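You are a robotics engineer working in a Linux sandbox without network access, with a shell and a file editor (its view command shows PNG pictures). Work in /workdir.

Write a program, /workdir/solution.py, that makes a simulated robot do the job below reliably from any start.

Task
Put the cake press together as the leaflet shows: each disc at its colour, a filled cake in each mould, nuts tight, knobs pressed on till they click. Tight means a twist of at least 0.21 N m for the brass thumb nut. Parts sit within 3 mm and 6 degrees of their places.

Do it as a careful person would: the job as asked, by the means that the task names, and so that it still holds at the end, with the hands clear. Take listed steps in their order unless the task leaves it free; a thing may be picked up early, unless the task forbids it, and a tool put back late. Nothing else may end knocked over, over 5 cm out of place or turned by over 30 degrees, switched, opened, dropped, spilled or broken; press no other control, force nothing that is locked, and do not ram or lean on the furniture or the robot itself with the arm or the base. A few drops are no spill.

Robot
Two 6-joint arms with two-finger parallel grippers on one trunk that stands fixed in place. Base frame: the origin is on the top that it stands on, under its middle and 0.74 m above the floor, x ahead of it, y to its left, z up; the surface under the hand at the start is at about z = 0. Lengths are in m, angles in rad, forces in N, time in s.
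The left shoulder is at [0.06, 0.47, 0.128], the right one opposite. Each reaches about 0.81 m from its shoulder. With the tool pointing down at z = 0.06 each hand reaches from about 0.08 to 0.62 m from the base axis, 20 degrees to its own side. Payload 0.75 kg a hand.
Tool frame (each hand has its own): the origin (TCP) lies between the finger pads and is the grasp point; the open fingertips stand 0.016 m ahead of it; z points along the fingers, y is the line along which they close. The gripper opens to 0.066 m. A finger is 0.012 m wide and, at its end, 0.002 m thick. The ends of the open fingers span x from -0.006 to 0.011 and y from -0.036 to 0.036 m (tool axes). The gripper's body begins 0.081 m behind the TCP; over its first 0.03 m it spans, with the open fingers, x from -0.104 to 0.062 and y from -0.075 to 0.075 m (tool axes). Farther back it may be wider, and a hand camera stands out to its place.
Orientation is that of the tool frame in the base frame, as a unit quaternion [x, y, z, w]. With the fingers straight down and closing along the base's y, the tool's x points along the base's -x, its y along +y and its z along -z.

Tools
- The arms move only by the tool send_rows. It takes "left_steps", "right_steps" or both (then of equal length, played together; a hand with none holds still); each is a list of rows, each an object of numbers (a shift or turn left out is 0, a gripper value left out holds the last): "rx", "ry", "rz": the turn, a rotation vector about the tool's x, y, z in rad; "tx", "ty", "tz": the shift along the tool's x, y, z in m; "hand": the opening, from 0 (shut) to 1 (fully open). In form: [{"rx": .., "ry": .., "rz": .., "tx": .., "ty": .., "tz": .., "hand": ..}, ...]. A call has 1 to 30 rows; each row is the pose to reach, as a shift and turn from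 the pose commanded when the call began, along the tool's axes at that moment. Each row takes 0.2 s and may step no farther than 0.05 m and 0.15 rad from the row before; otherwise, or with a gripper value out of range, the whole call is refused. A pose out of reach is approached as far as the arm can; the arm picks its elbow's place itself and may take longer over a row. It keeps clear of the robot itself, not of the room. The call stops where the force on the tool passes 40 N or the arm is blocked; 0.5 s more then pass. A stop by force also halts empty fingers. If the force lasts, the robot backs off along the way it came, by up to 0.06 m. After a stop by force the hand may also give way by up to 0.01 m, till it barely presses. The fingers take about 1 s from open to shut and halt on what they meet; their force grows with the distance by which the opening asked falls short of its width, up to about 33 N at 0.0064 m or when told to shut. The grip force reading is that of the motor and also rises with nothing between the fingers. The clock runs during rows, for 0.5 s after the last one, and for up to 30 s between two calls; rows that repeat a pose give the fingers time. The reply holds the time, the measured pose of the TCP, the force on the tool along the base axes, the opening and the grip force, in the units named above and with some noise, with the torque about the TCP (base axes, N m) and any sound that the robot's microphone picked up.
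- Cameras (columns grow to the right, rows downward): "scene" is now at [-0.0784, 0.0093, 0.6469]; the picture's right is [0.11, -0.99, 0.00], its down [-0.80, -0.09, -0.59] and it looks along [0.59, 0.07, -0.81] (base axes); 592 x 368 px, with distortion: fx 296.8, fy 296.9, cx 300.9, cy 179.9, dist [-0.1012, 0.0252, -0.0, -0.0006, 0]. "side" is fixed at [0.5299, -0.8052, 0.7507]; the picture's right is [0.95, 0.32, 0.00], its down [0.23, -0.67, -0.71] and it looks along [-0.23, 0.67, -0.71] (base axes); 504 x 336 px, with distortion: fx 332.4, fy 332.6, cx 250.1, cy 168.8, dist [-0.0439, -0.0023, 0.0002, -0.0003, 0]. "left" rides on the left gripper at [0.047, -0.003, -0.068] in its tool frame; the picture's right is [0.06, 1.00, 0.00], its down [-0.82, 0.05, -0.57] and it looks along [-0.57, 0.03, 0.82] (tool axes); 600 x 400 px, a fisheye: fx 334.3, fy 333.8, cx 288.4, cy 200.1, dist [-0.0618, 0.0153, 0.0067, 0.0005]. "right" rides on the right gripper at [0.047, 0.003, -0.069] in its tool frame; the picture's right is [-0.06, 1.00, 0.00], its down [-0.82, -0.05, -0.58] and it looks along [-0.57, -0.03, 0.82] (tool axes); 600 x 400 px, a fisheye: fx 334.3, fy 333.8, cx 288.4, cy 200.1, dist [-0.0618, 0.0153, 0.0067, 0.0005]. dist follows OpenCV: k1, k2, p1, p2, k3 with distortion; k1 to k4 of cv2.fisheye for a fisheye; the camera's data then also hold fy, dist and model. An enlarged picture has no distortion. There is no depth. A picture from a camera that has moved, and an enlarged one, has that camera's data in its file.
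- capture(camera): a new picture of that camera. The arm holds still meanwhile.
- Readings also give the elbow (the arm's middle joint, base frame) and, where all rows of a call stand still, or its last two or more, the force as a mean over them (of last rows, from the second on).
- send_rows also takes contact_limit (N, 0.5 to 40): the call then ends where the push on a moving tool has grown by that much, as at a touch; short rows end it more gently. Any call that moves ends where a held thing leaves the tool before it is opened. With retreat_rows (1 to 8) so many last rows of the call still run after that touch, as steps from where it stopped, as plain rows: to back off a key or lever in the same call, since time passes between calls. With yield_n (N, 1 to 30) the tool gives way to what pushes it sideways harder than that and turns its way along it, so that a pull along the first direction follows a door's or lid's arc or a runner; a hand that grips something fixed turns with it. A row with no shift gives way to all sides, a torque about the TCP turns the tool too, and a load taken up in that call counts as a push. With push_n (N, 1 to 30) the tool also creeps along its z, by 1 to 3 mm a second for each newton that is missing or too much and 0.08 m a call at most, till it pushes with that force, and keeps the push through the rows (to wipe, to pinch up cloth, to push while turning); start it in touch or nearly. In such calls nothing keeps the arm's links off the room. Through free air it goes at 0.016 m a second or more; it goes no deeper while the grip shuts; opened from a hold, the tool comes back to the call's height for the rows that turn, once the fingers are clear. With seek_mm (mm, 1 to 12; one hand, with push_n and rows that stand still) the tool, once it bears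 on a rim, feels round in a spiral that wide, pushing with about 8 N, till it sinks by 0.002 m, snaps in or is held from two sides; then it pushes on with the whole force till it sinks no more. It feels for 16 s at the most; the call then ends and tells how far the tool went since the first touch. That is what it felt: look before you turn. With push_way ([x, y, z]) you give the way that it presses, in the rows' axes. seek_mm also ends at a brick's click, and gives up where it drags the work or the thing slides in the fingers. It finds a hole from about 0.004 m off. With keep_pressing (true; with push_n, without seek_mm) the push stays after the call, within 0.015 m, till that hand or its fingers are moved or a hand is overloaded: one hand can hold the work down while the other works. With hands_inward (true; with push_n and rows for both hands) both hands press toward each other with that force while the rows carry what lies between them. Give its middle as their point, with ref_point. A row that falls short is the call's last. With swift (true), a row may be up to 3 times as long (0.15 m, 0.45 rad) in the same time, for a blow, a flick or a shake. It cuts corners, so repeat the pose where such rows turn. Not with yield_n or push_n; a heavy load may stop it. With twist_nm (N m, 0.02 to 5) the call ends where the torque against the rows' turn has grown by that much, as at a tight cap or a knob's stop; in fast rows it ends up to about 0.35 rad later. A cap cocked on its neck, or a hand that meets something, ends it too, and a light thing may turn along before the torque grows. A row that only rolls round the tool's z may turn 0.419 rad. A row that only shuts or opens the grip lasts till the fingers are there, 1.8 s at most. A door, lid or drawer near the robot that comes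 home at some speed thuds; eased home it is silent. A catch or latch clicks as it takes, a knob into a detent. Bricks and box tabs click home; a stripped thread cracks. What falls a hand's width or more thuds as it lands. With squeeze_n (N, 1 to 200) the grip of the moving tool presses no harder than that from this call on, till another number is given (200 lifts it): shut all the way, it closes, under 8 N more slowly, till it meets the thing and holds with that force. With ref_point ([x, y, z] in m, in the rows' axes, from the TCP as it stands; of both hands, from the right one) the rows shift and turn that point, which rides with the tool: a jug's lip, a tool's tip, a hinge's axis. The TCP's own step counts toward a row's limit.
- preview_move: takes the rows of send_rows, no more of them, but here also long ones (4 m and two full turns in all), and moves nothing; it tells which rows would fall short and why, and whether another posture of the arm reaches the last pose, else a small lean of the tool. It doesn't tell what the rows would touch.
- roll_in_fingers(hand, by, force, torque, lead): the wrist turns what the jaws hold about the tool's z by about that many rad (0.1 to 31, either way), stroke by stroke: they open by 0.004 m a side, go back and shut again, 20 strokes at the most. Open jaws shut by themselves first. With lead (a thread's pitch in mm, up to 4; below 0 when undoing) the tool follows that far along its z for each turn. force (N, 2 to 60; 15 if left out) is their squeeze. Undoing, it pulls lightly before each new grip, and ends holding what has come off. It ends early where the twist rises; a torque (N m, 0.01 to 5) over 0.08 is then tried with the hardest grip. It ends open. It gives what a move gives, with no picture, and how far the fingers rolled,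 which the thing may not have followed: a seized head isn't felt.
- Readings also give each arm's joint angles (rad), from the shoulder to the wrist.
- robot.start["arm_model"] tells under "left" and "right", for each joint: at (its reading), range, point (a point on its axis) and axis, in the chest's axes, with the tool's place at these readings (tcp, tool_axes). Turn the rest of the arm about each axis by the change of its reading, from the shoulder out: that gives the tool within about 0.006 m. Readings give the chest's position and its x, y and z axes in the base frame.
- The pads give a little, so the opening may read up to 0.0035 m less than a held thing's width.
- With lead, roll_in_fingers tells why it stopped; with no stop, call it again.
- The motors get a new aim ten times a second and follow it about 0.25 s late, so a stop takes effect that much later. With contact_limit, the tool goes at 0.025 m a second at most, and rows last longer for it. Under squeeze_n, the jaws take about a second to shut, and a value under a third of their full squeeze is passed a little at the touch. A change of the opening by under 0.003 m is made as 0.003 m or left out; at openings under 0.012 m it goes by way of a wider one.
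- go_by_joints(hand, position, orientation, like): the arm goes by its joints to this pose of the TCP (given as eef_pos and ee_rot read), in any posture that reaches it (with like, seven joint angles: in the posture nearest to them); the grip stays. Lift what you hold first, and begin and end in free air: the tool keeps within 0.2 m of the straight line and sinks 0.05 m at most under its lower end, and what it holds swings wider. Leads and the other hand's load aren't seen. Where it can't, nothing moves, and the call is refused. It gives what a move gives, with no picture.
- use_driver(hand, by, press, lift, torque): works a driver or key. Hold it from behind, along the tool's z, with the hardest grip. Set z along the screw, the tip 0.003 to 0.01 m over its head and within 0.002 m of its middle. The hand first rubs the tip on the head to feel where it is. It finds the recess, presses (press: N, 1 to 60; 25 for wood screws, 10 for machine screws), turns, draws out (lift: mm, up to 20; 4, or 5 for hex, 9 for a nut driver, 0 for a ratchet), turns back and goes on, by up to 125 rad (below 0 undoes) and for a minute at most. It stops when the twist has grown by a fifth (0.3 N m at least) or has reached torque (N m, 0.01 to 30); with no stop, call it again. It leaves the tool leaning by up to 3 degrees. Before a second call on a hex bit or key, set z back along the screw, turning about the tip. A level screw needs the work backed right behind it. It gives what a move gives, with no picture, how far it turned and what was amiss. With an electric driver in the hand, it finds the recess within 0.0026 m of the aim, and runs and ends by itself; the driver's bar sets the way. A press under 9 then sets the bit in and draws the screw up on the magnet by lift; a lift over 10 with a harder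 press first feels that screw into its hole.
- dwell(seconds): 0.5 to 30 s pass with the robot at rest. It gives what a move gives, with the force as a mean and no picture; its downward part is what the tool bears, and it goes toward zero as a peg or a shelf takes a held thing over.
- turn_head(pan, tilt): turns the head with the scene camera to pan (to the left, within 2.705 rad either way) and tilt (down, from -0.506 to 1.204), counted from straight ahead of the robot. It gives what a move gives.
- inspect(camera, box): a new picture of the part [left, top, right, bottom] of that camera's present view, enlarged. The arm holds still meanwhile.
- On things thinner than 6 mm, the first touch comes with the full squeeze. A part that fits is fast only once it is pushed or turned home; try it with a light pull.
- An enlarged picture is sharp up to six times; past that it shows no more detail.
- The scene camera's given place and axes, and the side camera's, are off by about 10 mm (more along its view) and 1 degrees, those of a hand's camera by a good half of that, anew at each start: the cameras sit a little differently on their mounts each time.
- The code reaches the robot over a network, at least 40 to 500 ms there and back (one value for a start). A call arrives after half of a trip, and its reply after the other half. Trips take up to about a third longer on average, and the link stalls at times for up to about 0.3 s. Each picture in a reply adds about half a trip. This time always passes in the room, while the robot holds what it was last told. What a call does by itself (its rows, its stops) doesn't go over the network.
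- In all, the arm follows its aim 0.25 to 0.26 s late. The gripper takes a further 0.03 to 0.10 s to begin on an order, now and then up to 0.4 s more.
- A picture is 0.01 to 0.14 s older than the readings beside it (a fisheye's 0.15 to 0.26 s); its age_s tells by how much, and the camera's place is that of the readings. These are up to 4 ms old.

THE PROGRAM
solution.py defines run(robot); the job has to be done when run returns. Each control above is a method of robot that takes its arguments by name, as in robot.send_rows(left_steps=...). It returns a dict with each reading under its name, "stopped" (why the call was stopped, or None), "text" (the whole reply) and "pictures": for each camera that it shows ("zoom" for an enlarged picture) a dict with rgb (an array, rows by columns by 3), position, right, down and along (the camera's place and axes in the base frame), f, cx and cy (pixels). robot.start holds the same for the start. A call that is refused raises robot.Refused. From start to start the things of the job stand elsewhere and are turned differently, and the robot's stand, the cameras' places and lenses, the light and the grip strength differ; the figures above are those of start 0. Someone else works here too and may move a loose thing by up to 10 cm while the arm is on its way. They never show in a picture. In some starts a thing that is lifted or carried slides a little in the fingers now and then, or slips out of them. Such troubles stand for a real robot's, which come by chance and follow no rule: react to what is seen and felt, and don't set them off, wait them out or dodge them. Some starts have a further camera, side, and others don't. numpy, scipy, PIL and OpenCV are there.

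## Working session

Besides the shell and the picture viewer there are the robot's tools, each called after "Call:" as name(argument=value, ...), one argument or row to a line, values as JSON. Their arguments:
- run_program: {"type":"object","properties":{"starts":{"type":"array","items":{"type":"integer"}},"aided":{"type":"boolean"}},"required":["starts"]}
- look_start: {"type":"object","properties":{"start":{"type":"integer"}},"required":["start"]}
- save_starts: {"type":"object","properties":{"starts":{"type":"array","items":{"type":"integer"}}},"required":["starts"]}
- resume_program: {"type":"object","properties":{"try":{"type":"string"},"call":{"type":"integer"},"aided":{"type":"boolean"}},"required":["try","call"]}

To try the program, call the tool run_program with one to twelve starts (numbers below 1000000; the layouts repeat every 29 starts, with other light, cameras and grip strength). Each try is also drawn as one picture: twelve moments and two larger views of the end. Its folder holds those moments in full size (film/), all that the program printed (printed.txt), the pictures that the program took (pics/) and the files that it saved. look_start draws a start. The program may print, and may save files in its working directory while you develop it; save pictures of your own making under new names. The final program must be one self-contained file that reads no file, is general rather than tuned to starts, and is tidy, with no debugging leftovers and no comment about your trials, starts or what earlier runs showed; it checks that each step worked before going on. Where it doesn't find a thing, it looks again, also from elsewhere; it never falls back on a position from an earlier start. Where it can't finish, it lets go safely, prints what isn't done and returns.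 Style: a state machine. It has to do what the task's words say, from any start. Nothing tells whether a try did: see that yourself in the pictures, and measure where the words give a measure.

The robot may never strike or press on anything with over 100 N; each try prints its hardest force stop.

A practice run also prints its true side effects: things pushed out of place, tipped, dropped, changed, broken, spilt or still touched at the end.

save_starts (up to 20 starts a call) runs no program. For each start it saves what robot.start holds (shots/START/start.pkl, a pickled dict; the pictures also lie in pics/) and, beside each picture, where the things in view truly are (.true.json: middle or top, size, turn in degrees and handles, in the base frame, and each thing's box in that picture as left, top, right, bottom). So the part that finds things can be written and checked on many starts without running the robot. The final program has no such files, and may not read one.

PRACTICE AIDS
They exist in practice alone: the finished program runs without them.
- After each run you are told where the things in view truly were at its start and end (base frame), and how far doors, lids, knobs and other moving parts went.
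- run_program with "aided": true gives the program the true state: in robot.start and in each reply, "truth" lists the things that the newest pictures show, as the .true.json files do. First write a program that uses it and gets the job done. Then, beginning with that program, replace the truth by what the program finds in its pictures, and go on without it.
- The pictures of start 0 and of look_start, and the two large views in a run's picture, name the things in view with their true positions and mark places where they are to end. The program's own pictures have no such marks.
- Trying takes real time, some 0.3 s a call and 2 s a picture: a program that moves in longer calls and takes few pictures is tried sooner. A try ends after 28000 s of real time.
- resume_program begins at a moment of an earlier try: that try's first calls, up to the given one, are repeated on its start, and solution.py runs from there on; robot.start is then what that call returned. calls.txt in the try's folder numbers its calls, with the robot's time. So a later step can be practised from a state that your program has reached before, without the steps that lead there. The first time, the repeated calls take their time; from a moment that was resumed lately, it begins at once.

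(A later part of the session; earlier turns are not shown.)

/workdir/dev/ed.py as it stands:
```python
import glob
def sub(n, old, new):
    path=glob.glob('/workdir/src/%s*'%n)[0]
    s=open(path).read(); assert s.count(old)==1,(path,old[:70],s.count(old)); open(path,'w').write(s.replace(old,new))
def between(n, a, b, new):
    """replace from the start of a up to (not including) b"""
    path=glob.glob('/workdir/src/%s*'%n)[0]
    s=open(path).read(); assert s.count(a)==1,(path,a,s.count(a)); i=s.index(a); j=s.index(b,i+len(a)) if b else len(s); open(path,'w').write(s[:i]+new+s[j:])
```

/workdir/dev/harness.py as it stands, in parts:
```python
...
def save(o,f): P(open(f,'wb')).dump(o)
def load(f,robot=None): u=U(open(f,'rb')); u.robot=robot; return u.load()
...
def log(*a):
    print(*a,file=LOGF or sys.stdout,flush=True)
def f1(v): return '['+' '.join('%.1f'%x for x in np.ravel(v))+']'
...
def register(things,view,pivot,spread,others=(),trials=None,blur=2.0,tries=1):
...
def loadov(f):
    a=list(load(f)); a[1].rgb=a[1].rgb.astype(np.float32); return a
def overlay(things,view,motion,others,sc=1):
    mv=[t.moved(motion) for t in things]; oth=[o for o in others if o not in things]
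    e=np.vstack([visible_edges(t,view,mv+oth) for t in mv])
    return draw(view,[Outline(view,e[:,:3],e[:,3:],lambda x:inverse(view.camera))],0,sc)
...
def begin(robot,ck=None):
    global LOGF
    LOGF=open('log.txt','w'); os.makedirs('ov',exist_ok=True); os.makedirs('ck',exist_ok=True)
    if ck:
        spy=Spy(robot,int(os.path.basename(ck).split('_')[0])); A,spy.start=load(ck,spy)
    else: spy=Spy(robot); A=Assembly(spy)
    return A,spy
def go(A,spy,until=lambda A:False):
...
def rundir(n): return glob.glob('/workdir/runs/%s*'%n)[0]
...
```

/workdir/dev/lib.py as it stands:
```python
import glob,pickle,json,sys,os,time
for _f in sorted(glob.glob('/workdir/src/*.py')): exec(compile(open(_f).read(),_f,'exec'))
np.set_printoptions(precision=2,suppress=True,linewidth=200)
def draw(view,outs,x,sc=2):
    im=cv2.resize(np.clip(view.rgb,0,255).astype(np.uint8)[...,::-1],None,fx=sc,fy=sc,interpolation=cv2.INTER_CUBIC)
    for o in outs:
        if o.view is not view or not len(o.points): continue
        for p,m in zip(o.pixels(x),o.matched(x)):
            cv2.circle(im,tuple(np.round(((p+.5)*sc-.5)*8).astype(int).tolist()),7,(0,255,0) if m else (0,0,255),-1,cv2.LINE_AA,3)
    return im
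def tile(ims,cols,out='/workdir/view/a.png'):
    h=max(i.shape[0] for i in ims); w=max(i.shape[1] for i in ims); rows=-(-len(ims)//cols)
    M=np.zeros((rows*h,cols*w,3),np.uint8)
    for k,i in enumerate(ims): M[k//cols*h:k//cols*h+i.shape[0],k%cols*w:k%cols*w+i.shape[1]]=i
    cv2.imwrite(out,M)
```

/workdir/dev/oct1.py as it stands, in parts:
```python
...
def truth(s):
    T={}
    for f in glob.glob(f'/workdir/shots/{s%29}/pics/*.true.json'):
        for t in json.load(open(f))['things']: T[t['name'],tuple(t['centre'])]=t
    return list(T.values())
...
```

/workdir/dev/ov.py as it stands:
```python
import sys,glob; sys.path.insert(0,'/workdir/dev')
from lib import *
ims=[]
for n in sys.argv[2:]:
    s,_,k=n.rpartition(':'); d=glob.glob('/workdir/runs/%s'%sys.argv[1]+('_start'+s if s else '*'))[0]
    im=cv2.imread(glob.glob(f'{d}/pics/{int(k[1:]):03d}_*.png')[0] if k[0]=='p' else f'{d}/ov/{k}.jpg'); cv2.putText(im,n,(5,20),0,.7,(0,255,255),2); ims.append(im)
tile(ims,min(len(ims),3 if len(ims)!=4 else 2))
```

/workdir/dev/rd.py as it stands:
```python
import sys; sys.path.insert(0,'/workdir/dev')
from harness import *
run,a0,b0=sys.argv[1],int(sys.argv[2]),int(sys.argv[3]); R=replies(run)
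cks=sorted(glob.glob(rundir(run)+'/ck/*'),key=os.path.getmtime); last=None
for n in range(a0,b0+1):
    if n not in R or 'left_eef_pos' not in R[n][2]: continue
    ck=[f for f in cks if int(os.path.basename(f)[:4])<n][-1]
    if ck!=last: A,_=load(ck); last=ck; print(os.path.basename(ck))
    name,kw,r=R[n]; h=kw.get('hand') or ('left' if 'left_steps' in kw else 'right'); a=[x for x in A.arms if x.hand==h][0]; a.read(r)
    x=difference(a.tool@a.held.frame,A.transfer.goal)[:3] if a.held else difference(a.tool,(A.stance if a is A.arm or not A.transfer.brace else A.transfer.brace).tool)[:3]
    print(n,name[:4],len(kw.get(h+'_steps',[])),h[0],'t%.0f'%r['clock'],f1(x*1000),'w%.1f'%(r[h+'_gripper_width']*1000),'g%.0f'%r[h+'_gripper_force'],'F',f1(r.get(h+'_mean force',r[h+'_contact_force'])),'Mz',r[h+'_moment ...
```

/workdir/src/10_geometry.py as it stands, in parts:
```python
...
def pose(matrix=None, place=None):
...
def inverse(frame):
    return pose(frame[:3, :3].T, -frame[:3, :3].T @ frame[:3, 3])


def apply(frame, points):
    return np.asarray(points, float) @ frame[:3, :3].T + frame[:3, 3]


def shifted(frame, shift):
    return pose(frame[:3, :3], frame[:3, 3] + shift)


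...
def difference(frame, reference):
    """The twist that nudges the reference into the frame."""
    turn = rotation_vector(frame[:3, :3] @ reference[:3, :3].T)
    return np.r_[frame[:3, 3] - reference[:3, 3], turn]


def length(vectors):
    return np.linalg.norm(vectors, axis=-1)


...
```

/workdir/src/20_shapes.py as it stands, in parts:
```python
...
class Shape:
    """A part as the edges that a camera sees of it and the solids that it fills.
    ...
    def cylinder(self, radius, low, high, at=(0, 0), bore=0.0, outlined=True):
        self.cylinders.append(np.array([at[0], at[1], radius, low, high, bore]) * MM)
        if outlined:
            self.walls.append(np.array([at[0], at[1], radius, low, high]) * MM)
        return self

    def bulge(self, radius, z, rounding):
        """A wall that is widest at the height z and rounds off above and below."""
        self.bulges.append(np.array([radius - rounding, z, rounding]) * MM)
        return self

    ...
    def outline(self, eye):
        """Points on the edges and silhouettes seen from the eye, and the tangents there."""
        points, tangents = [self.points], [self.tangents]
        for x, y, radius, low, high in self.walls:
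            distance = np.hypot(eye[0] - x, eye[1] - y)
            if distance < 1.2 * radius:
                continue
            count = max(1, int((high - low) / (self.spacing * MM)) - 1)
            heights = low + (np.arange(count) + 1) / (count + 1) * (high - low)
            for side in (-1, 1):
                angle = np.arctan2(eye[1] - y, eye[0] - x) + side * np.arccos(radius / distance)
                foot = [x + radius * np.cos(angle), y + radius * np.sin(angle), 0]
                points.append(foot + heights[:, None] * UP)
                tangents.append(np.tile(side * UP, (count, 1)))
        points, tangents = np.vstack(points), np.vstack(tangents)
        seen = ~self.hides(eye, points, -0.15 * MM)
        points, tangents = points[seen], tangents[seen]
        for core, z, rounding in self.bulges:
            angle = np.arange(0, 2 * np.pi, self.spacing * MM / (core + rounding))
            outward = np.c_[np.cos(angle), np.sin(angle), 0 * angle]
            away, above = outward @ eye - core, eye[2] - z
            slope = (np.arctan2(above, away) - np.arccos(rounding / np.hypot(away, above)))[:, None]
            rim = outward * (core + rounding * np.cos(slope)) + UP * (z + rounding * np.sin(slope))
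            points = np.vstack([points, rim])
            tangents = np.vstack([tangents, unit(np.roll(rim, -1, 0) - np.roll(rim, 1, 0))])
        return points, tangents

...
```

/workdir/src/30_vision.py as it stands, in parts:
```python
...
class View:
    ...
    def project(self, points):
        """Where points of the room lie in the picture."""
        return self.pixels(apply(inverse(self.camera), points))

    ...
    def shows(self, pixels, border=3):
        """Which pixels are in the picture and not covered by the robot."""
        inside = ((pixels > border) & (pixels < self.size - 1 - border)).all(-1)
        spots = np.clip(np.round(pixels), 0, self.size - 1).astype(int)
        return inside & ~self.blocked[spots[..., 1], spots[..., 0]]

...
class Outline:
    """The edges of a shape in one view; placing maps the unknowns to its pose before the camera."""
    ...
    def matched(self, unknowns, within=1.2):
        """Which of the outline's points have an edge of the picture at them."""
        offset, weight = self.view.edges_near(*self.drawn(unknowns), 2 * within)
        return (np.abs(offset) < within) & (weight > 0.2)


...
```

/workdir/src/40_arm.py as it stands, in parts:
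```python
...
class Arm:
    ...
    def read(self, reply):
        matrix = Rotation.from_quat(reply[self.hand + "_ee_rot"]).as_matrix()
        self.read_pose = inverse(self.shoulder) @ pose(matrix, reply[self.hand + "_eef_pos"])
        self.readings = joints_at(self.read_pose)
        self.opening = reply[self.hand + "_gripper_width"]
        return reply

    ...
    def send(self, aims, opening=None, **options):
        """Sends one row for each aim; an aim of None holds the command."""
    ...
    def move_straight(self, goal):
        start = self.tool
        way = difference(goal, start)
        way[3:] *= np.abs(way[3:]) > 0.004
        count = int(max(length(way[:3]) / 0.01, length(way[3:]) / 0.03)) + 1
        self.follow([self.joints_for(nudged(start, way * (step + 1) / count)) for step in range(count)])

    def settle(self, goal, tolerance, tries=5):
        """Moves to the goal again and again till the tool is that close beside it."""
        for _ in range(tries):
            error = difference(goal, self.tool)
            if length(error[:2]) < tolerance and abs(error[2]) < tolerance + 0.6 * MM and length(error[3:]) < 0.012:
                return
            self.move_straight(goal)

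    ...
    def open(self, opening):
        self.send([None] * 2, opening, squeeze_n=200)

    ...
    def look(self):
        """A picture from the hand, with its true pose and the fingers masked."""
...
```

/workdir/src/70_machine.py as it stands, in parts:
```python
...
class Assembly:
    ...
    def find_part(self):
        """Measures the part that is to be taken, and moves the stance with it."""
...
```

```bash
cd /workdir; sed -n 176,200p runs/022_start1/log.txt | cut -c1-150; python3 dev/rd.py 022_start1 296 318; python3 dev/ov.py 022_start1 96 97 98 100 102 104
```

```text
    ov94 find_plate plate m=0.92 [0.2 0.0 -0.3 -0.1 -0.1 0.7]
    ov95 verify cake m=0.76 [-1.3 -2.5 -0.2 0.0 0.0 0.0]
  VERIFY #291 t=612 cpu=0.1 part-goal [-2.3 -3.0 -0.2] tilt 0.0
CHOOSE #292 t=612 cpu=0.0 cake 2 right final from [278.5 -363.7 4.0] lean 0 cost 0.0
    ov96 find_part cake m=0.54 [0.1 0.8 -0.1 0.0 0.0 -0.0]
    ov97 find_part cake m=0.60 [-0.2 0.1 -0.1 0.0 0.0 0.0]
  APPROACH #292 t=624 cpu=0.2 
  GRASP #298 t=633 cpu=0.0 w=41.3 part-goal [-21.1 -295.5 -11.1]
    ov98 find_held cake m=0.37 [-0.0 0.0 -0.0 0.0 -0.0 0.0]
  CARRY #301 t=641 cpu=0.2 w=41.3 part-goal [-0.2 -0.7 46.6]
    ov99 find_plate plate m=0.83 [-0.3 0.3 -0.3 -0.3 0.0 1.1]
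    ov100 find_held cake m=0.37 [0.7 -0.0 0.0 -0.0 0.0 -0.0]
    ov101 find_plate plate m=0.82 [0.0 0.3 0.1 0.2 -0.1 -0.9]
    ov102 find_held cake m=0.30 [0.2 -0.0 0.0 0.0 0.0 -0.0]
!! Setback in ALIGN: the cake is not in the fingers as it was
  ALIGN #304 t=644 cpu=0.1 w=41.3 part-goal [-0.2 -1.6 38.0]
  RECOVER #307 t=646 cpu=0.0 w=41.3 part-goal [-0.3 -1.7 38.1]
    ov103 find_held cake m=0.40 [0.9 0.0 -0.0 0.0 -0.0 0.0]
  CARRY #308 t=650 cpu=0.1 w=41.3 part-goal [0.3 -0.8 46.4]
    ov104 find_plate plate m=0.83 [0.1 -0.2 -0.2 -0.2 -0.1 0.3]
    ov105 find_held cake m=0.35 [0.1 0.0 0.0 0.0 0.0 0.0]
    ov106 find_plate plate m=0.72 [-0.1 0.3 0.2 0.1 -0.1 -0.5]
    ov107 find_held cake m=0.31 [-0.6 -0.0 -0.0 -0.0 -0.0 -0.0]
  ALIGN #311 t=662 cpu=0.2 w=41.3 part-goal [-0.5 -1.0 39.2]
  LOWER #319 t=664 cpu=0.0 
0292_APPROACH.pkl
297 send 8 r t624 [-20.5 -379.3 -39.0] w60.4 g0 F [0.5 -1.2 -3.3] Mz -0.01 roll -0.05
0298_GRASP.pkl
299 send 9 r t627 [-0.0 0.3 -0.1] w60.4 g0 F [2.8 1.8 -1.3] Mz -0.01 roll -0.05
300 send 4 r t630 [0.0 0.2 -0.2] w40.6 g9 F [3.1 2.0 -0.2] Mz -0.08 roll -0.05
301 send 8 r t633 [-0.2 0.4 14.9] w41.3 g4 F [0.9 1.7 -2.3] Mz 0.05 roll -0.06
0301_CARRY.pkl
303 go_b 0 r t634 [-21.1 -295.6 -11.0] w41.3 g4 F [0.2 2.6 -0.8] Mz 0.05 roll -0.06
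304 send 26 r t641 [-0.2 -0.8 46.6] w41.3 g4 F [-2.0 -3.2 -3.1] Mz 0.0 roll 0.01
0304_ALIGN.pkl
306 send 6 r t644 [-0.1 -0.5 37.8] w41.3 g4 F [4.1 6.2 -0.8] Mz -0.02 roll 0.01
0307_RECOVER.pkl
308 go_b 0 r t646 [-0.3 -1.7 38.1] w41.3 g4 F [3.3 5.4 -0.8] Mz 0.0 roll 0.01
0308_CARRY.pkl
310 go_b 0 r t647 [-0.4 -1.7 38.1] w41.3 g4 F [2.7 3.7 -0.2] Mz -0.01 roll 0.01
311 send 9 r t650 [0.7 -0.1 46.4] w41.3 g4 F [2.9 3.1 -0.6] Mz -0.01 roll 0.01
0311_ALIGN.pkl
313 send 5 r t653 [0.1 -1.6 37.3] w41.3 g4 F [-2.6 -5.0 -4.6] Mz -0.01 roll 0.01
314 send 4 r t654 [0.5 -1.0 38.6] w41.3 g4 F [4.0 6.3 0.1] Mz 0.02 roll 0.01
316 send 4 r t657 [-0.1 -2.0 39.1] w41.3 g4 F [-1.3 -2.9 -3.7] Mz 0.0 roll 0.01
317 send 4 r t658 [0.0 -2.0 38.3] w41.3 g4 F [0.3 -0.5 -1.9] Mz -0.02 roll 0.01
318 send 4 r t660 [-1.0 -1.3 38.3] w41.3 g4 F [2.0 4.4 -0.1] Mz -0.05 roll 0.01
```

View /workdir/view/a.png

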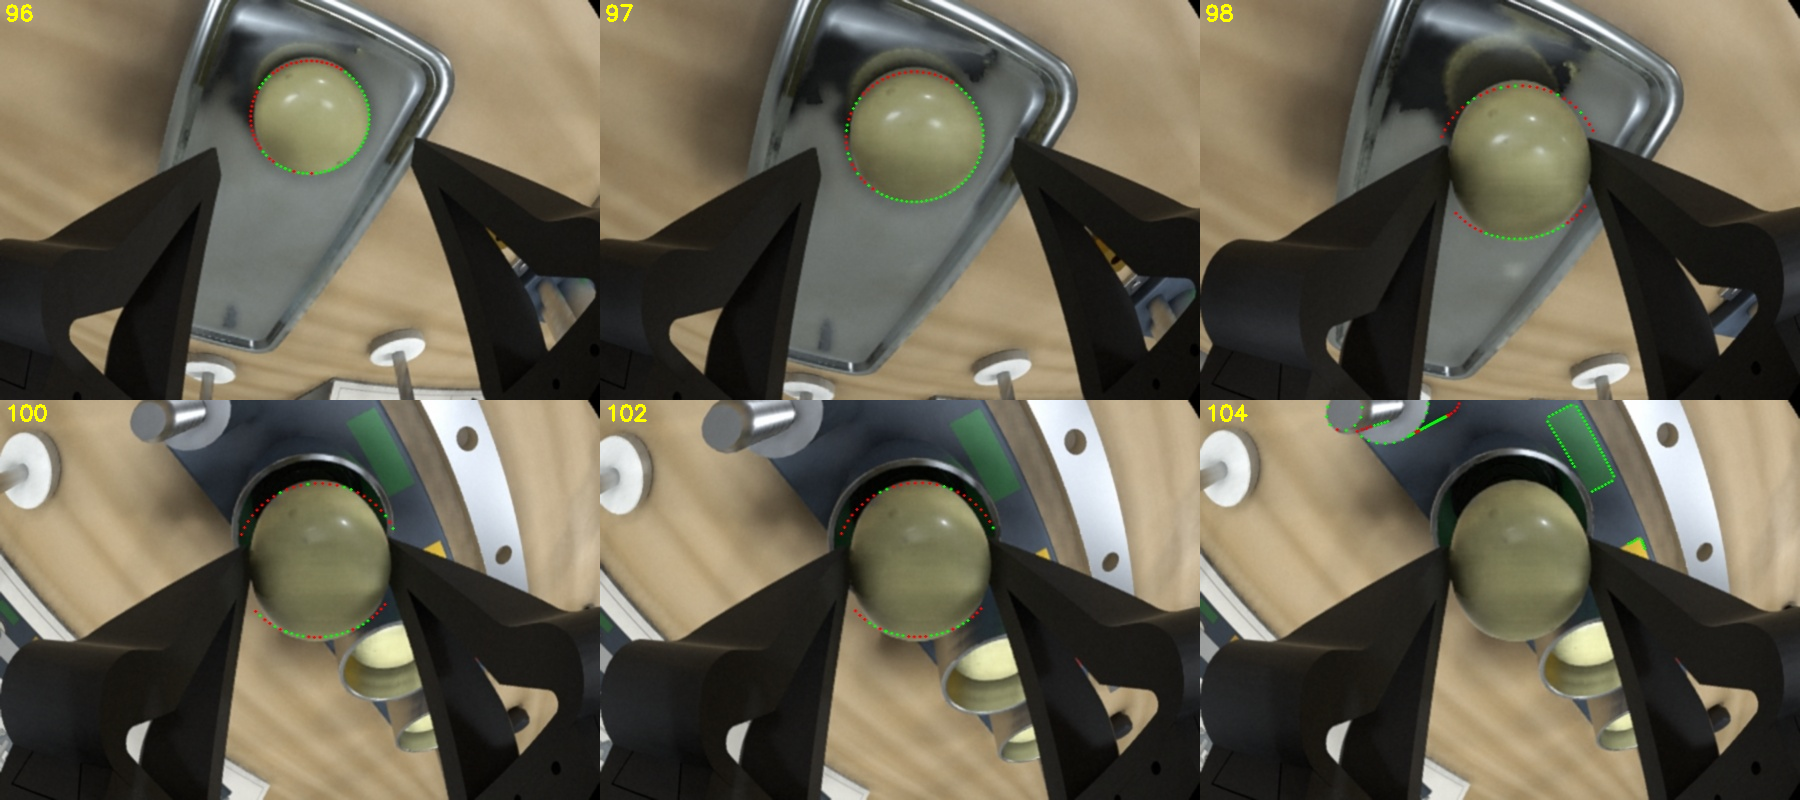

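```bash
cd /workdir; sed -n 200,212p runs/022_start1/log.txt | cut -c1-150; python3 dev/rd.py 022_start1 318 323; python3 dev/ov.py 022_start1 86 95 109; cat shots/1/pics/000_scene.true.json | head -c 1500
```

```text
  LOWER #319 t=664 cpu=0.0 
  RELEASE #320 t=668 cpu=0.0 
    ov108 find_plate plate m=0.85 [0.1 -0.1 0.2 0.1 -0.2 1.2]
    ov109 verify cake m=0.57 [4.6 0.0 -0.0 -0.0 0.0 -0.0]
!! Setback in VERIFY: the cake does not sit in its place
  VERIFY #322 t=668 cpu=0.1 part-goal [5.1 -1.9 -0.0] tilt 0.0
  RECOVER #323 t=671 cpu=0.0 
  SURVEY #325 t=683 cpu=2.3 
  CALIBRATE #337 t=683 cpu=0.0 
  SEARCH #337 t=791 cpu=28.5 
CHOOSE #369 t=791 cpu=0.0 cake 2 right final from [283.3 -287.8 4.0] lean 0 cost 0.2
    ov110 find_part cake m=0.20 [-7.6 -4.0 -0.0 0.0 -0.0 -0.0]
!! Setback in APPROACH: the cake is not where it was
0311_ALIGN.pkl
318 send 4 r t660 [-1.0 -1.3 38.3] w41.3 g4 F [2.0 4.4 -0.1] Mz -0.05 roll 0.01
319 send 4 r t662 [-0.7 -1.4 39.2] w41.3 g4 F [0.4 -0.9 -1.6] Mz -0.02 roll 0.01
0319_LOWER.pkl
320 send 5 r t664 [0.5 -1.9 32.3] w41.3 g4 F [1.5 1.9 -1.6] Mz 0.0 roll 0.01
0320_RELEASE.pkl
321 send 2 r t665 [0.3 -2.2 -1.5] w60.2 g0 F [1.4 1.6 -1.7] Mz 0.02 roll 0.01
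322 send 9 r t668 [0.8 -1.6 31.5] w60.2 g0 F [5.2 9.5 1.6] Mz -0.03 roll 0.00
{"time_s": 0.0, "things": [{"name": "red pattern disc", "centre": [0.44, 0.087, 0.007], "size": [0.051, 0.051, 0.014], "yaw": -108.0, "tilt": 0, "foot_top_z": [0.0, 0.014], "box": [292, 141, 308, 155]}, {"name": "tall ring mould", "centre": [0.314, 0.372, 0.025], "size": [0.058, 0.058, 0.05], "yaw": -97.0, "tilt": 0, "foot_top_z": [0.0, 0.05], "box": [189, 153, 213, 178]}, {"name": "filled cake", "centre": [0.279, -0.364, 0.017], "size": [0.048, 0.048, 0.026], "yaw": -85.0, "tilt": 0, "foot_top_z": [0.004, 0.03], "box": [440, 200, 459, 218]}, {"name": "plunger", "centre": [0.428, -0.189, 0.057], "size": [0.051, 0.051, 0.114], "yaw": 39.0, "tilt": 0, "foot_top_z": [0.0, 0.114], "box": [377, 137, 397, 168]}, {"name": "yellow pattern disc", "centre": [0.459, 0.282, 0.007], "size": [0.051, 0.051, 0.014], "yaw": -58.0, "tilt": 0, "foot_top_z": [0.0, 0.014], "box": [235, 131, 251, 145]}, {"name": "tall ring mould", "centre": [0.399, 0.373, 0.025], "size": [0.058, 0.058, 0.05], "yaw": 87.0, "tilt": 0, "foot_top_z": [0.0, 0.05], "box": [198, 132, 221, 157]}, {"name": "filled cake", "centre": [0.353, -0.358, 0.017], "size": [0.048, 0.048, 0.026], "yaw": -15.0, "tilt": 0, "foot_top_z": [0.004, 0.03], "box": [435, 178, 452, 194]}, {"name": "plunger", "centre": [0.137, -0.091, 0.057], "size": [0.051, 0.051, 0.114], "yaw": -99.0, "tilt": 0, "foot_top_z": [0.0, 0.114], "box": [341, 230, 362, 257]}, {"name": "green pattern disc", "centre": [0.372, 0.281, 0.007], "size": [0.051, 0.051, 0.014
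```

View /workdir/view/a.png

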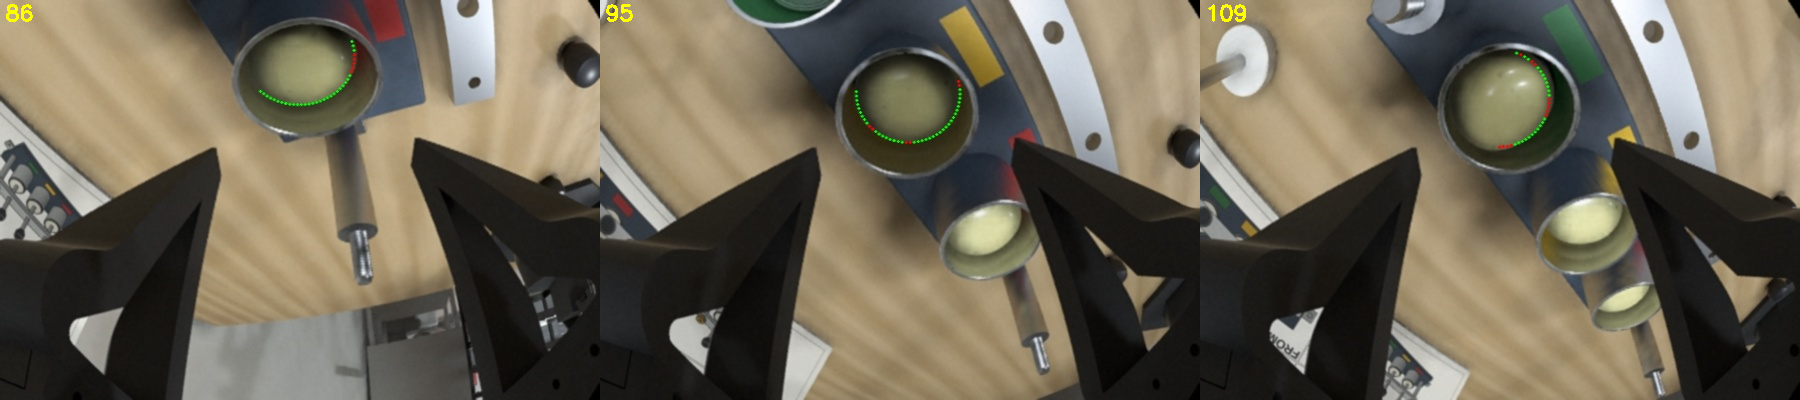

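```bash
cd /workdir; cat > solution.py <<'EOF'
import sys; sys.path.insert(0,'/workdir/dev')
from harness import *
def tr(spy,near):
    T=spy.truth['things'] if isinstance(spy.truth,dict) else spy.truth
    c=[t for t in T if 'cake' in t['name']]
    c.sort(key=lambda t:length(np.array(t['centre'])-near)); t=c[0]
    return {k:t[k] for k in t if k not in('name','box')}
def run(robot):
    A,spy=begin(robot,glob.glob(rundir('022_start1')+'/ck/0292_CHOOSE*')[0])
    go(A,spy,lambda A:A.state is State.GRASP)
    arm=A.arm; part=A.transfer.part
    for hold,w,f in ((8,44,200),(12,43,3),(12,0,1),(15,0,2),(18,42,3),(21,42,3)):
        tool=shifted(A.stance.tool,(hold-8)*MM*UP)
        arm.settle(tool,0.8*MM,2)
        r=arm.send([None]*4,w*MM,squeeze_n=f); log(hold,w,f,'shut',f1(arm.opening*1000),r['right_gripper_force'],f1(difference(arm.tool,tool)[:3]*1000))
        arm.move_straight(shifted(arm.tool,0.008*UP)); log('  up',f1(arm.opening*1000),spy.last['right_gripper_force'])
        v=arm.look(); log('  ',spy.n,tr(spy,part.place))
        save((v,arm.tool,arm.opening),'held%d.pkl'%spy.n)
        arm.move_straight(tool); arm.open(0.062)
        arm.move_straight(shifted(A.stance.tool,0.022*UP)); A.find_part(); log('  ',spy.n,tr(spy,part.place),f1(part.place*1000))
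EOF
```

```text
(no output)
```

Call:
resume_program(
  try="022_start1",
  call=292,
  aided=true,
)

```text
start 1: the program ran to its end; ended at 723 s after 60 calls; force stops 0; side effects: none; picture: runs/023_start1/film.png
truly, at the start (base frame, m): red pattern disc middle [0.44, 0.087, 0.007], turned -108.0 degrees; tall ring mould middle [0.314, 0.372, 0.025], turned -97.0 degrees; filled cake middle [0.279, -0.364, 0.017], turned -85.0 degrees; plunger middle [0.428, -0.189, 0.057], turned 39.0 degrees; yellow pattern disc middle [0.459, 0.282, 0.007], turned -58.0 degrees; tall ring mould middle [0.399, 0.373, 0.025], turned 87.0 degrees; filled cake middle [0.353, -0.358, 0.017], turned -15.0 degrees; plunger middle [0.137, -0.091, 0.057], turned -99.0 degrees; green pattern disc middle [0.372, 0.281, 0.007], turned -112.0 degrees; tall ring mould middle [0.59, 0.286, 0.025], turned -105.0 degrees; filled cake middle [0.428, -0.351, 0.017], turned 55.0 degrees; plunger middle [0.539, -0.326, 0.057], turned -134.0 degrees; guide bar middle [0.208, 0.03, 0.006], turned -90.0 degrees; black knob middle [0.112, 0.168, 0.014], turned -59.0 degrees; black knob middle [0.214, 0.274, 0.014], turned -115.0 degrees; black knob middle [0.098, 0.343, 0.014], turned 29.0 degrees
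truly, at the end (base frame, m): red pattern disc middle [0.3, 0.098, 0.023], turned -107.0 degrees; tall ring mould middle [0.3, 0.098, 0.041], turned -137.0 degrees; filled cake middle [0.277, -0.362, 0.017], turned -85.0 degrees; plunger middle [0.428, -0.189, 0.057], turned 39.0 degrees; yellow pattern disc middle [0.3, 0.014, 0.023], turned -100.0 degrees; tall ring mould middle [0.3, 0.014, 0.041], turned 47.0 degrees; filled cake middle [0.298, 0.012, 0.043], turned 28.0 degrees; plunger middle [0.137, -0.091, 0.057], turned -99.0 degrees; green pattern disc middle [0.3, -0.068, 0.023], turned -162.0 degrees; tall ring mould middle [0.3, -0.068, 0.041], turned -75.0 degrees; filled cake middle [0.301, 0.099, 0.043], turned 88.0 degrees; plunger middle [0.539, -0.326, 0.057], turned -134.0 degrees; guide bar middle [0.208, 0.03, 0.006], turned -90.0 degrees; black knob middle [0.112, 0.168, 0.014], turned -59.0 degrees; black knob middle [0.214, 0.274, 0.014], turned -115.0 degrees; black knob middle [0.098, 0.343, 0.014], turned 29.0 degrees
```

```bash
cd /workdir; cut -c1-220 runs/023_start1/log.txt; python3 dev/ov.py 023 $(ls runs/023_start1/held* | sed 's/.*held\(.*\).pkl/p\1/')
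```

```text
CHOOSE #292 t=0 cpu=0.1 cake 2 right final from [278.5 -363.7 4.0] lean 0 cost 0.0
    ov1 find_part cake m=0.56 [0.2 1.0 -0.0 0.0 -0.0 0.0]
    ov2 find_part cake m=0.55 [-0.3 -0.1 -0.1 0.0 0.0 0.0]
  APPROACH #292 t=624 cpu=0.2 
    #300 send_rows: stopped in row 4 (right hand): the held thing left the tool; the commanded pose is now the measured one
8 44 200 shut [43.9] 1.8 [0.1 -0.0 -0.5]
  up [44.0] 2.2
   303 {'centre': [0.28, -0.363, 0.025], 'size': [0.048, 0.048, 0.026], 'yaw': -84.0, 'tilt': 0, 'foot_top_z': [0.012, 0.038]}
    ov3 find_part cake m=0.61 [-0.3 -0.2 -0.1 0.0 0.0 0.0]
   307 {'centre': [0.279, -0.363, 0.017], 'size': [0.048, 0.048, 0.026], 'yaw': -84.0, 'tilt': 0, 'foot_top_z': [0.004, 0.03]} [278.1 -362.9 3.8]
    #310 send_rows: stopped in row 4 (right hand): the held thing left the tool; the commanded pose is now the measured one
12 43 3 shut [43.1] 2.0 [0.2 -0.1 -0.0]
  up [43.2] 2.1
   313 {'centre': [0.279, -0.363, 0.025], 'size': [0.048, 0.048, 0.026], 'yaw': -84.0, 'tilt': 1, 'foot_top_z': [0.011, 0.038]}
    ov4 find_part cake m=0.65 [-0.5 0.2 -0.2 0.0 0.0 0.0]
   317 {'centre': [0.279, -0.363, 0.017], 'size': [0.048, 0.048, 0.026], 'yaw': -84.0, 'tilt': 0, 'foot_top_z': [0.004, 0.03]} [277.6 -362.8 3.6]
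12 0 1 shut [42.2] 8.6 [-0.1 -0.0 -0.6]
  up [41.2] 3.8
   321 {'centre': [0.279, -0.363, 0.025], 'size': [0.048, 0.048, 0.026], 'yaw': -84.0, 'tilt': 1, 'foot_top_z': [0.012, 0.038]}
    ov5 find_part cake m=0.60 [-0.2 0.2 -0.2 0.0 0.0 -0.0]
   325 {'centre': [0.278, -0.363, 0.017], 'size': [0.048, 0.048, 0.026], 'yaw': -84.0, 'tilt': 0, 'foot_top_z': [0.004, 0.03]} [277.4 -362.6 3.4]
15 0 2 shut [39.6] 1.9 [-0.1 0.1 -0.2]
  up [40.3] 4.2
   329 {'centre': [0.278, -0.363, 0.025], 'size': [0.048, 0.048, 0.026], 'yaw': -84.0, 'tilt': 1, 'foot_top_z': [0.012, 0.038]}
    ov6 find_part cake m=0.65 [-0.7 0.6 -0.3 -0.0 0.0 -0.0]
   333 {'centre': [0.277, -0.363, 0.017], 'size': [0.048, 0.048, 0.026], 'yaw': -84.0, 'tilt': 0, 'foot_top_z': [0.004, 0.03]} [276.7 -362.0 3.1]
    #335 send_rows: stopped in row 4 (right hand): the held thing left the tool; the commanded pose is now the measured one
18 42 3 shut [42.0] 1.4 [-0.2 0.2 -0.4]
  up [42.2] 1.3
   338 {'centre': [0.277, -0.362, 0.025], 'size': [0.048, 0.048, 0.026], 'yaw': -84.0, 'tilt': 0, 'foot_top_z': [0.012, 0.038]}
    ov7 find_part cake m=0.66 [-0.5 0.5 -0.2 -0.0 0.0 -0.0]
   342 {'centre': [0.277, -0.362, 0.017], 'size': [0.048, 0.048, 0.026], 'yaw': -84.0, 'tilt': 0, 'foot_top_z': [0.004, 0.03]} [276.3 -361.5 2.8]
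    #345 send_rows: stopped in row 3 (right hand): the held thing left the tool; the commanded pose is now the measured one
21 42 3 shut [41.2] 2.4 [-0.5 -0.6 -0.5]
  up [41.0] 1.6
   348 {'centre': [0.278, -0.363, 0.025], 'size': [0.048, 0.048, 0.026], 'yaw': -85.0, 'tilt': 1, 'foot_top_z': [0.012, 0.039]}
    ov8 find_part cake m=0.66 [-0.2 0.2 -0.1 -0.0 0.0 0.0]
   352 {'centre': [0.277, -0.362, 0.017], 'size': [0.048, 0.048, 0.026], 'yaw': -85.0, 'tilt': 0, 'foot_top_z': [0.004, 0.03]} [276.0 -361.3 2.7]Traceback (most recent call last):
  File "/workdir/dev/ov.py", line 6, in <module>
    im=cv2.imread(glob.glob(f'{d}/pics/{int(k[1:]):03d}_*.png')[0] if k[0]=='p' else f'{d}/ov/{k}.jpg'); cv2.putText(im,n,(5,20),0,.7,(0,255,255),2); ims.append(im)
                  ~~~~~~~~~~~~~~~~~~~~~~~~~~~~~~~~~~~~~~~~~~~~~^^^
IndexError: list index out of range
```

View /workdir/view/a.png

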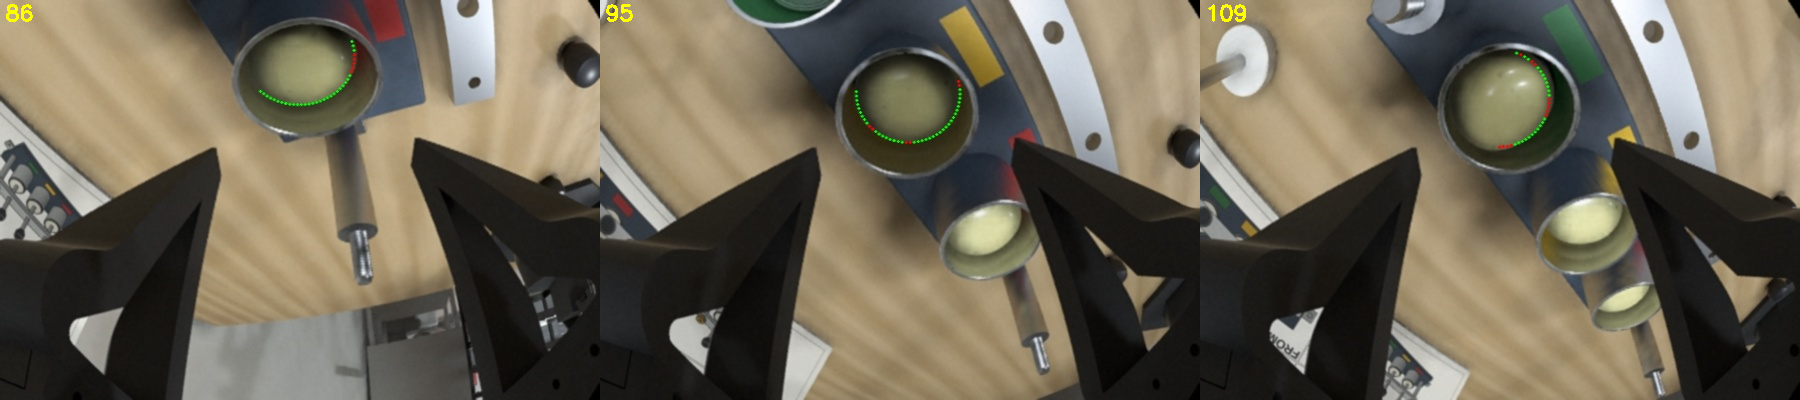

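```bash
cd /workdir
cd dev; python3 - <<'EOF'
from ed import *
sub('20','''    def bulge(self, radius, z, rounding):
        """A wall that is widest at the height z and rounds off above and below."""
        self.bulges.append(np.array([radius - rounding, z, rounding]) * MM)
''','''    def bulge(self, radius, z, rounding, stretch=(1, 1, 1)):
        """A wall that is widest at the height z and rounds off above and below."""
        self.bulges.append(((radius - rounding) * MM, z * MM, rounding * MM, np.array(stretch)))
''')
sub('20','for core, z, rounding in self.bulges:','for core, z, rounding, stretch in self.bulges:')
sub('20','away, above = outward @ eye - core, eye[2] - z','away, above = outward @ (eye / stretch) - core, eye[2] / stretch[2] - z')
sub('20','rim = outward * (core + rounding * np.cos(slope)) + UP * (z + rounding * np.sin(slope))','rim = stretch * (outward * (core + rounding * np.cos(slope)) + UP * (z + rounding * np.sin(slope)))')
EOF
cat > cake1.py <<'EOF'
from harness import *
ims=[]
for f,hold in zip(sorted(glob.glob(rundir('023')+'/held*')),(8,12,12,15,18,21)):
    v,tool,w=load(f)
    z=tool[2,3]-0.0118   # underside
    def frame(u):
        F=tool@pose(place=(0.002+u[0],u[1],z))@pose(DOWNWARD); return F@np.diag([1+u[2],1+u[3],1,1])
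    u=np.array([0,0,0.02,w/0.048-1+0.02])
    for reaches in ((6,5,4,3),(3,2,2,1.5)):
        eye=apply(np.linalg.inv(frame(u)),v.camera[:3,3]); p,t=CAKE.shape.outline(eye)
        ok=v.shows(v.project(apply(frame(u),p)))
        o=Outline(v,p[ok],t[ok],lambda u:inverse(v.camera)@frame(u))
        u,_=fit([o],u,[.01,.01,.3,.3],reaches)
    print(hold,f1(w*1000),f1(z*1000),f1(u[:2]*1000),u[2:]*100,f1(48*(1+u[2:])),o.matched(u).mean())
    ims.append(draw(v,[o],u,2)[120:560,360:840])
tile(ims,3)
EOF
python3 cake1.py
```

```text
8 [44.0] [23.4] [0.3 -0.2] [  5.28 -11.07] [50.5 42.7] 0.9152542372881356
12 [43.2] [27.7] [0.9 0.2] [  4.96 -11.97] [50.4 42.3] 0.8412698412698413
12 [41.2] [27.5] [0.7 0.1] [  5.21 -15.  ] [50.5 40.8] 0.9016393442622951
15 [40.3] [30.3] [0.9 0.3] [  4.91 -16.08] [50.4 40.3] 0.9206349206349206
18 [42.2] [32.9] [1.3 -0.2] [  4.81 -11.19] [50.3 42.6] 0.859375
21 [41.0] [35.7] [0.6 -0.4] [  5.25 -10.57] [50.5 42.9] 0.859375
```

View /workdir/view/a.png

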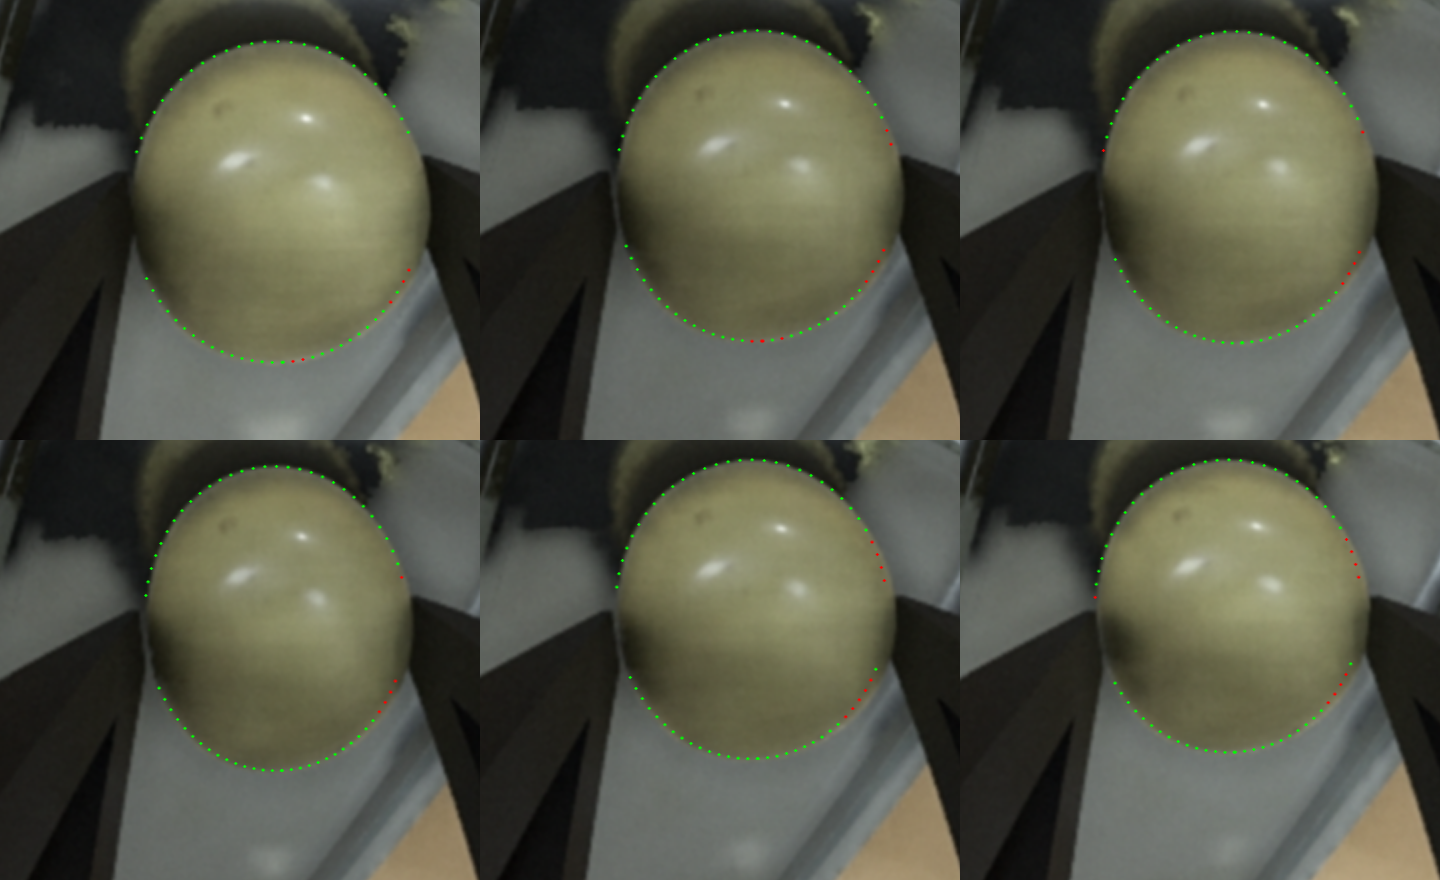

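```bash
cd /workdir/dev; cat > cake2.py <<'EOF'
from harness import *
import re
D={'find_part':[],'find_held':[],'verify':[]}
for s in (0,1,3,4):
    for l in open(rundir('022_start%d'%s)+'/log.txt'):
        w=l.split()
        if w and w[0].startswith('ov') and w[2]=='cake' and (float(w[3][2:])>.45 or w[1]=='find_held'): D[w[1]].append(loadov(rundir('022_start%d'%s)+'/ov/%s.pkl'%w[0][2:]))
print({k:len(v) for k,v in D.items()})
def shape(R,r,zc,h,sy=1,sx=1): return Shape().cylinder(24,0,25,outlined=False).bulge(R,zc*r/h,r,(sx,sy,h/r))
def score(sh,data):
    ms=[]
    for things,v,pivot,spread,others,trials,blur,tries in data:
        t=replace(things[0],shape=sh)
        ms.append(lib.register([t],v,pivot,spread,[o for o in others if o is not things[0]],trials,blur,tries)[1])
    return np.mean(ms),np.min(ms)
for R in (23.6,23.9,24.2):
  for r in (7,8.5,10):
    print(R,r,[f1(np.array(score(shape(R,r,zc,h),D['find_part'][::3]))*100) for zc,h in((13,13),(12,12),(11.5,11))])
EOF
python3 cake2.py
```

```text
{'find_part': 32, 'find_held': 66, 'verify': 13}
23.6 7 ['[67.1 60.5]', '[59.8 55.6]', '[57.9 49.4]']
23.6 8.5 ['[66.1 60.5]', '[58.7 50.6]', '[59.8 48.1]']
23.6 10 ['[59.7 54.3]', '[58.8 49.4]', '[62.0 55.6]']
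23.9 7 ['[60.8 36.6]', '[65.9 57.3]', '[60.2 51.2]']
23.9 8.5 ['[63.7 43.9]', '[61.0 52.4]', '[57.0 47.6]']
23.9 10 ['[62.4 56.1]', '[59.3 52.4]', '[57.3 42.7]']
24.2 7 ['[59.4 42.2]', '[65.7 36.1]', '[61.4 51.8]']
24.2 8.5 ['[60.8 37.3]', '[61.4 37.3]', '[60.5 51.8]']
24.2 10 ['[62.3 37.3]', '[61.2 51.8]', '[59.5 48.2]']
```

```bash
cd /workdir/dev; sed -i '/^for R in/,$d' cake2.py; cat > cake3.py <<'EOF'
exec(open('cake2.py').read())
sh=shape(23.7,8,13,13); ims=[]
for things,v,pivot,spread,others,trials,blur,tries in D['find_part'][1::4]:
    t=replace(things[0],shape=sh); o=[o for o in others if o is not things[0]]
    m,ma,_=lib.register([t],v,pivot,spread,o,trials,blur,tries)
    c=(v.project(t.place+.013*UP)*3).astype(int); im=overlay([t],v,m,o,3); ims.append(im[max(c[1]-220,0):c[1]+220,c[0]-230:c[0]+230])
tile(ims,4)
EOF
python3 cake3.py
```

```text
{'find_part': 32, 'find_held': 66, 'verify': 13}
```

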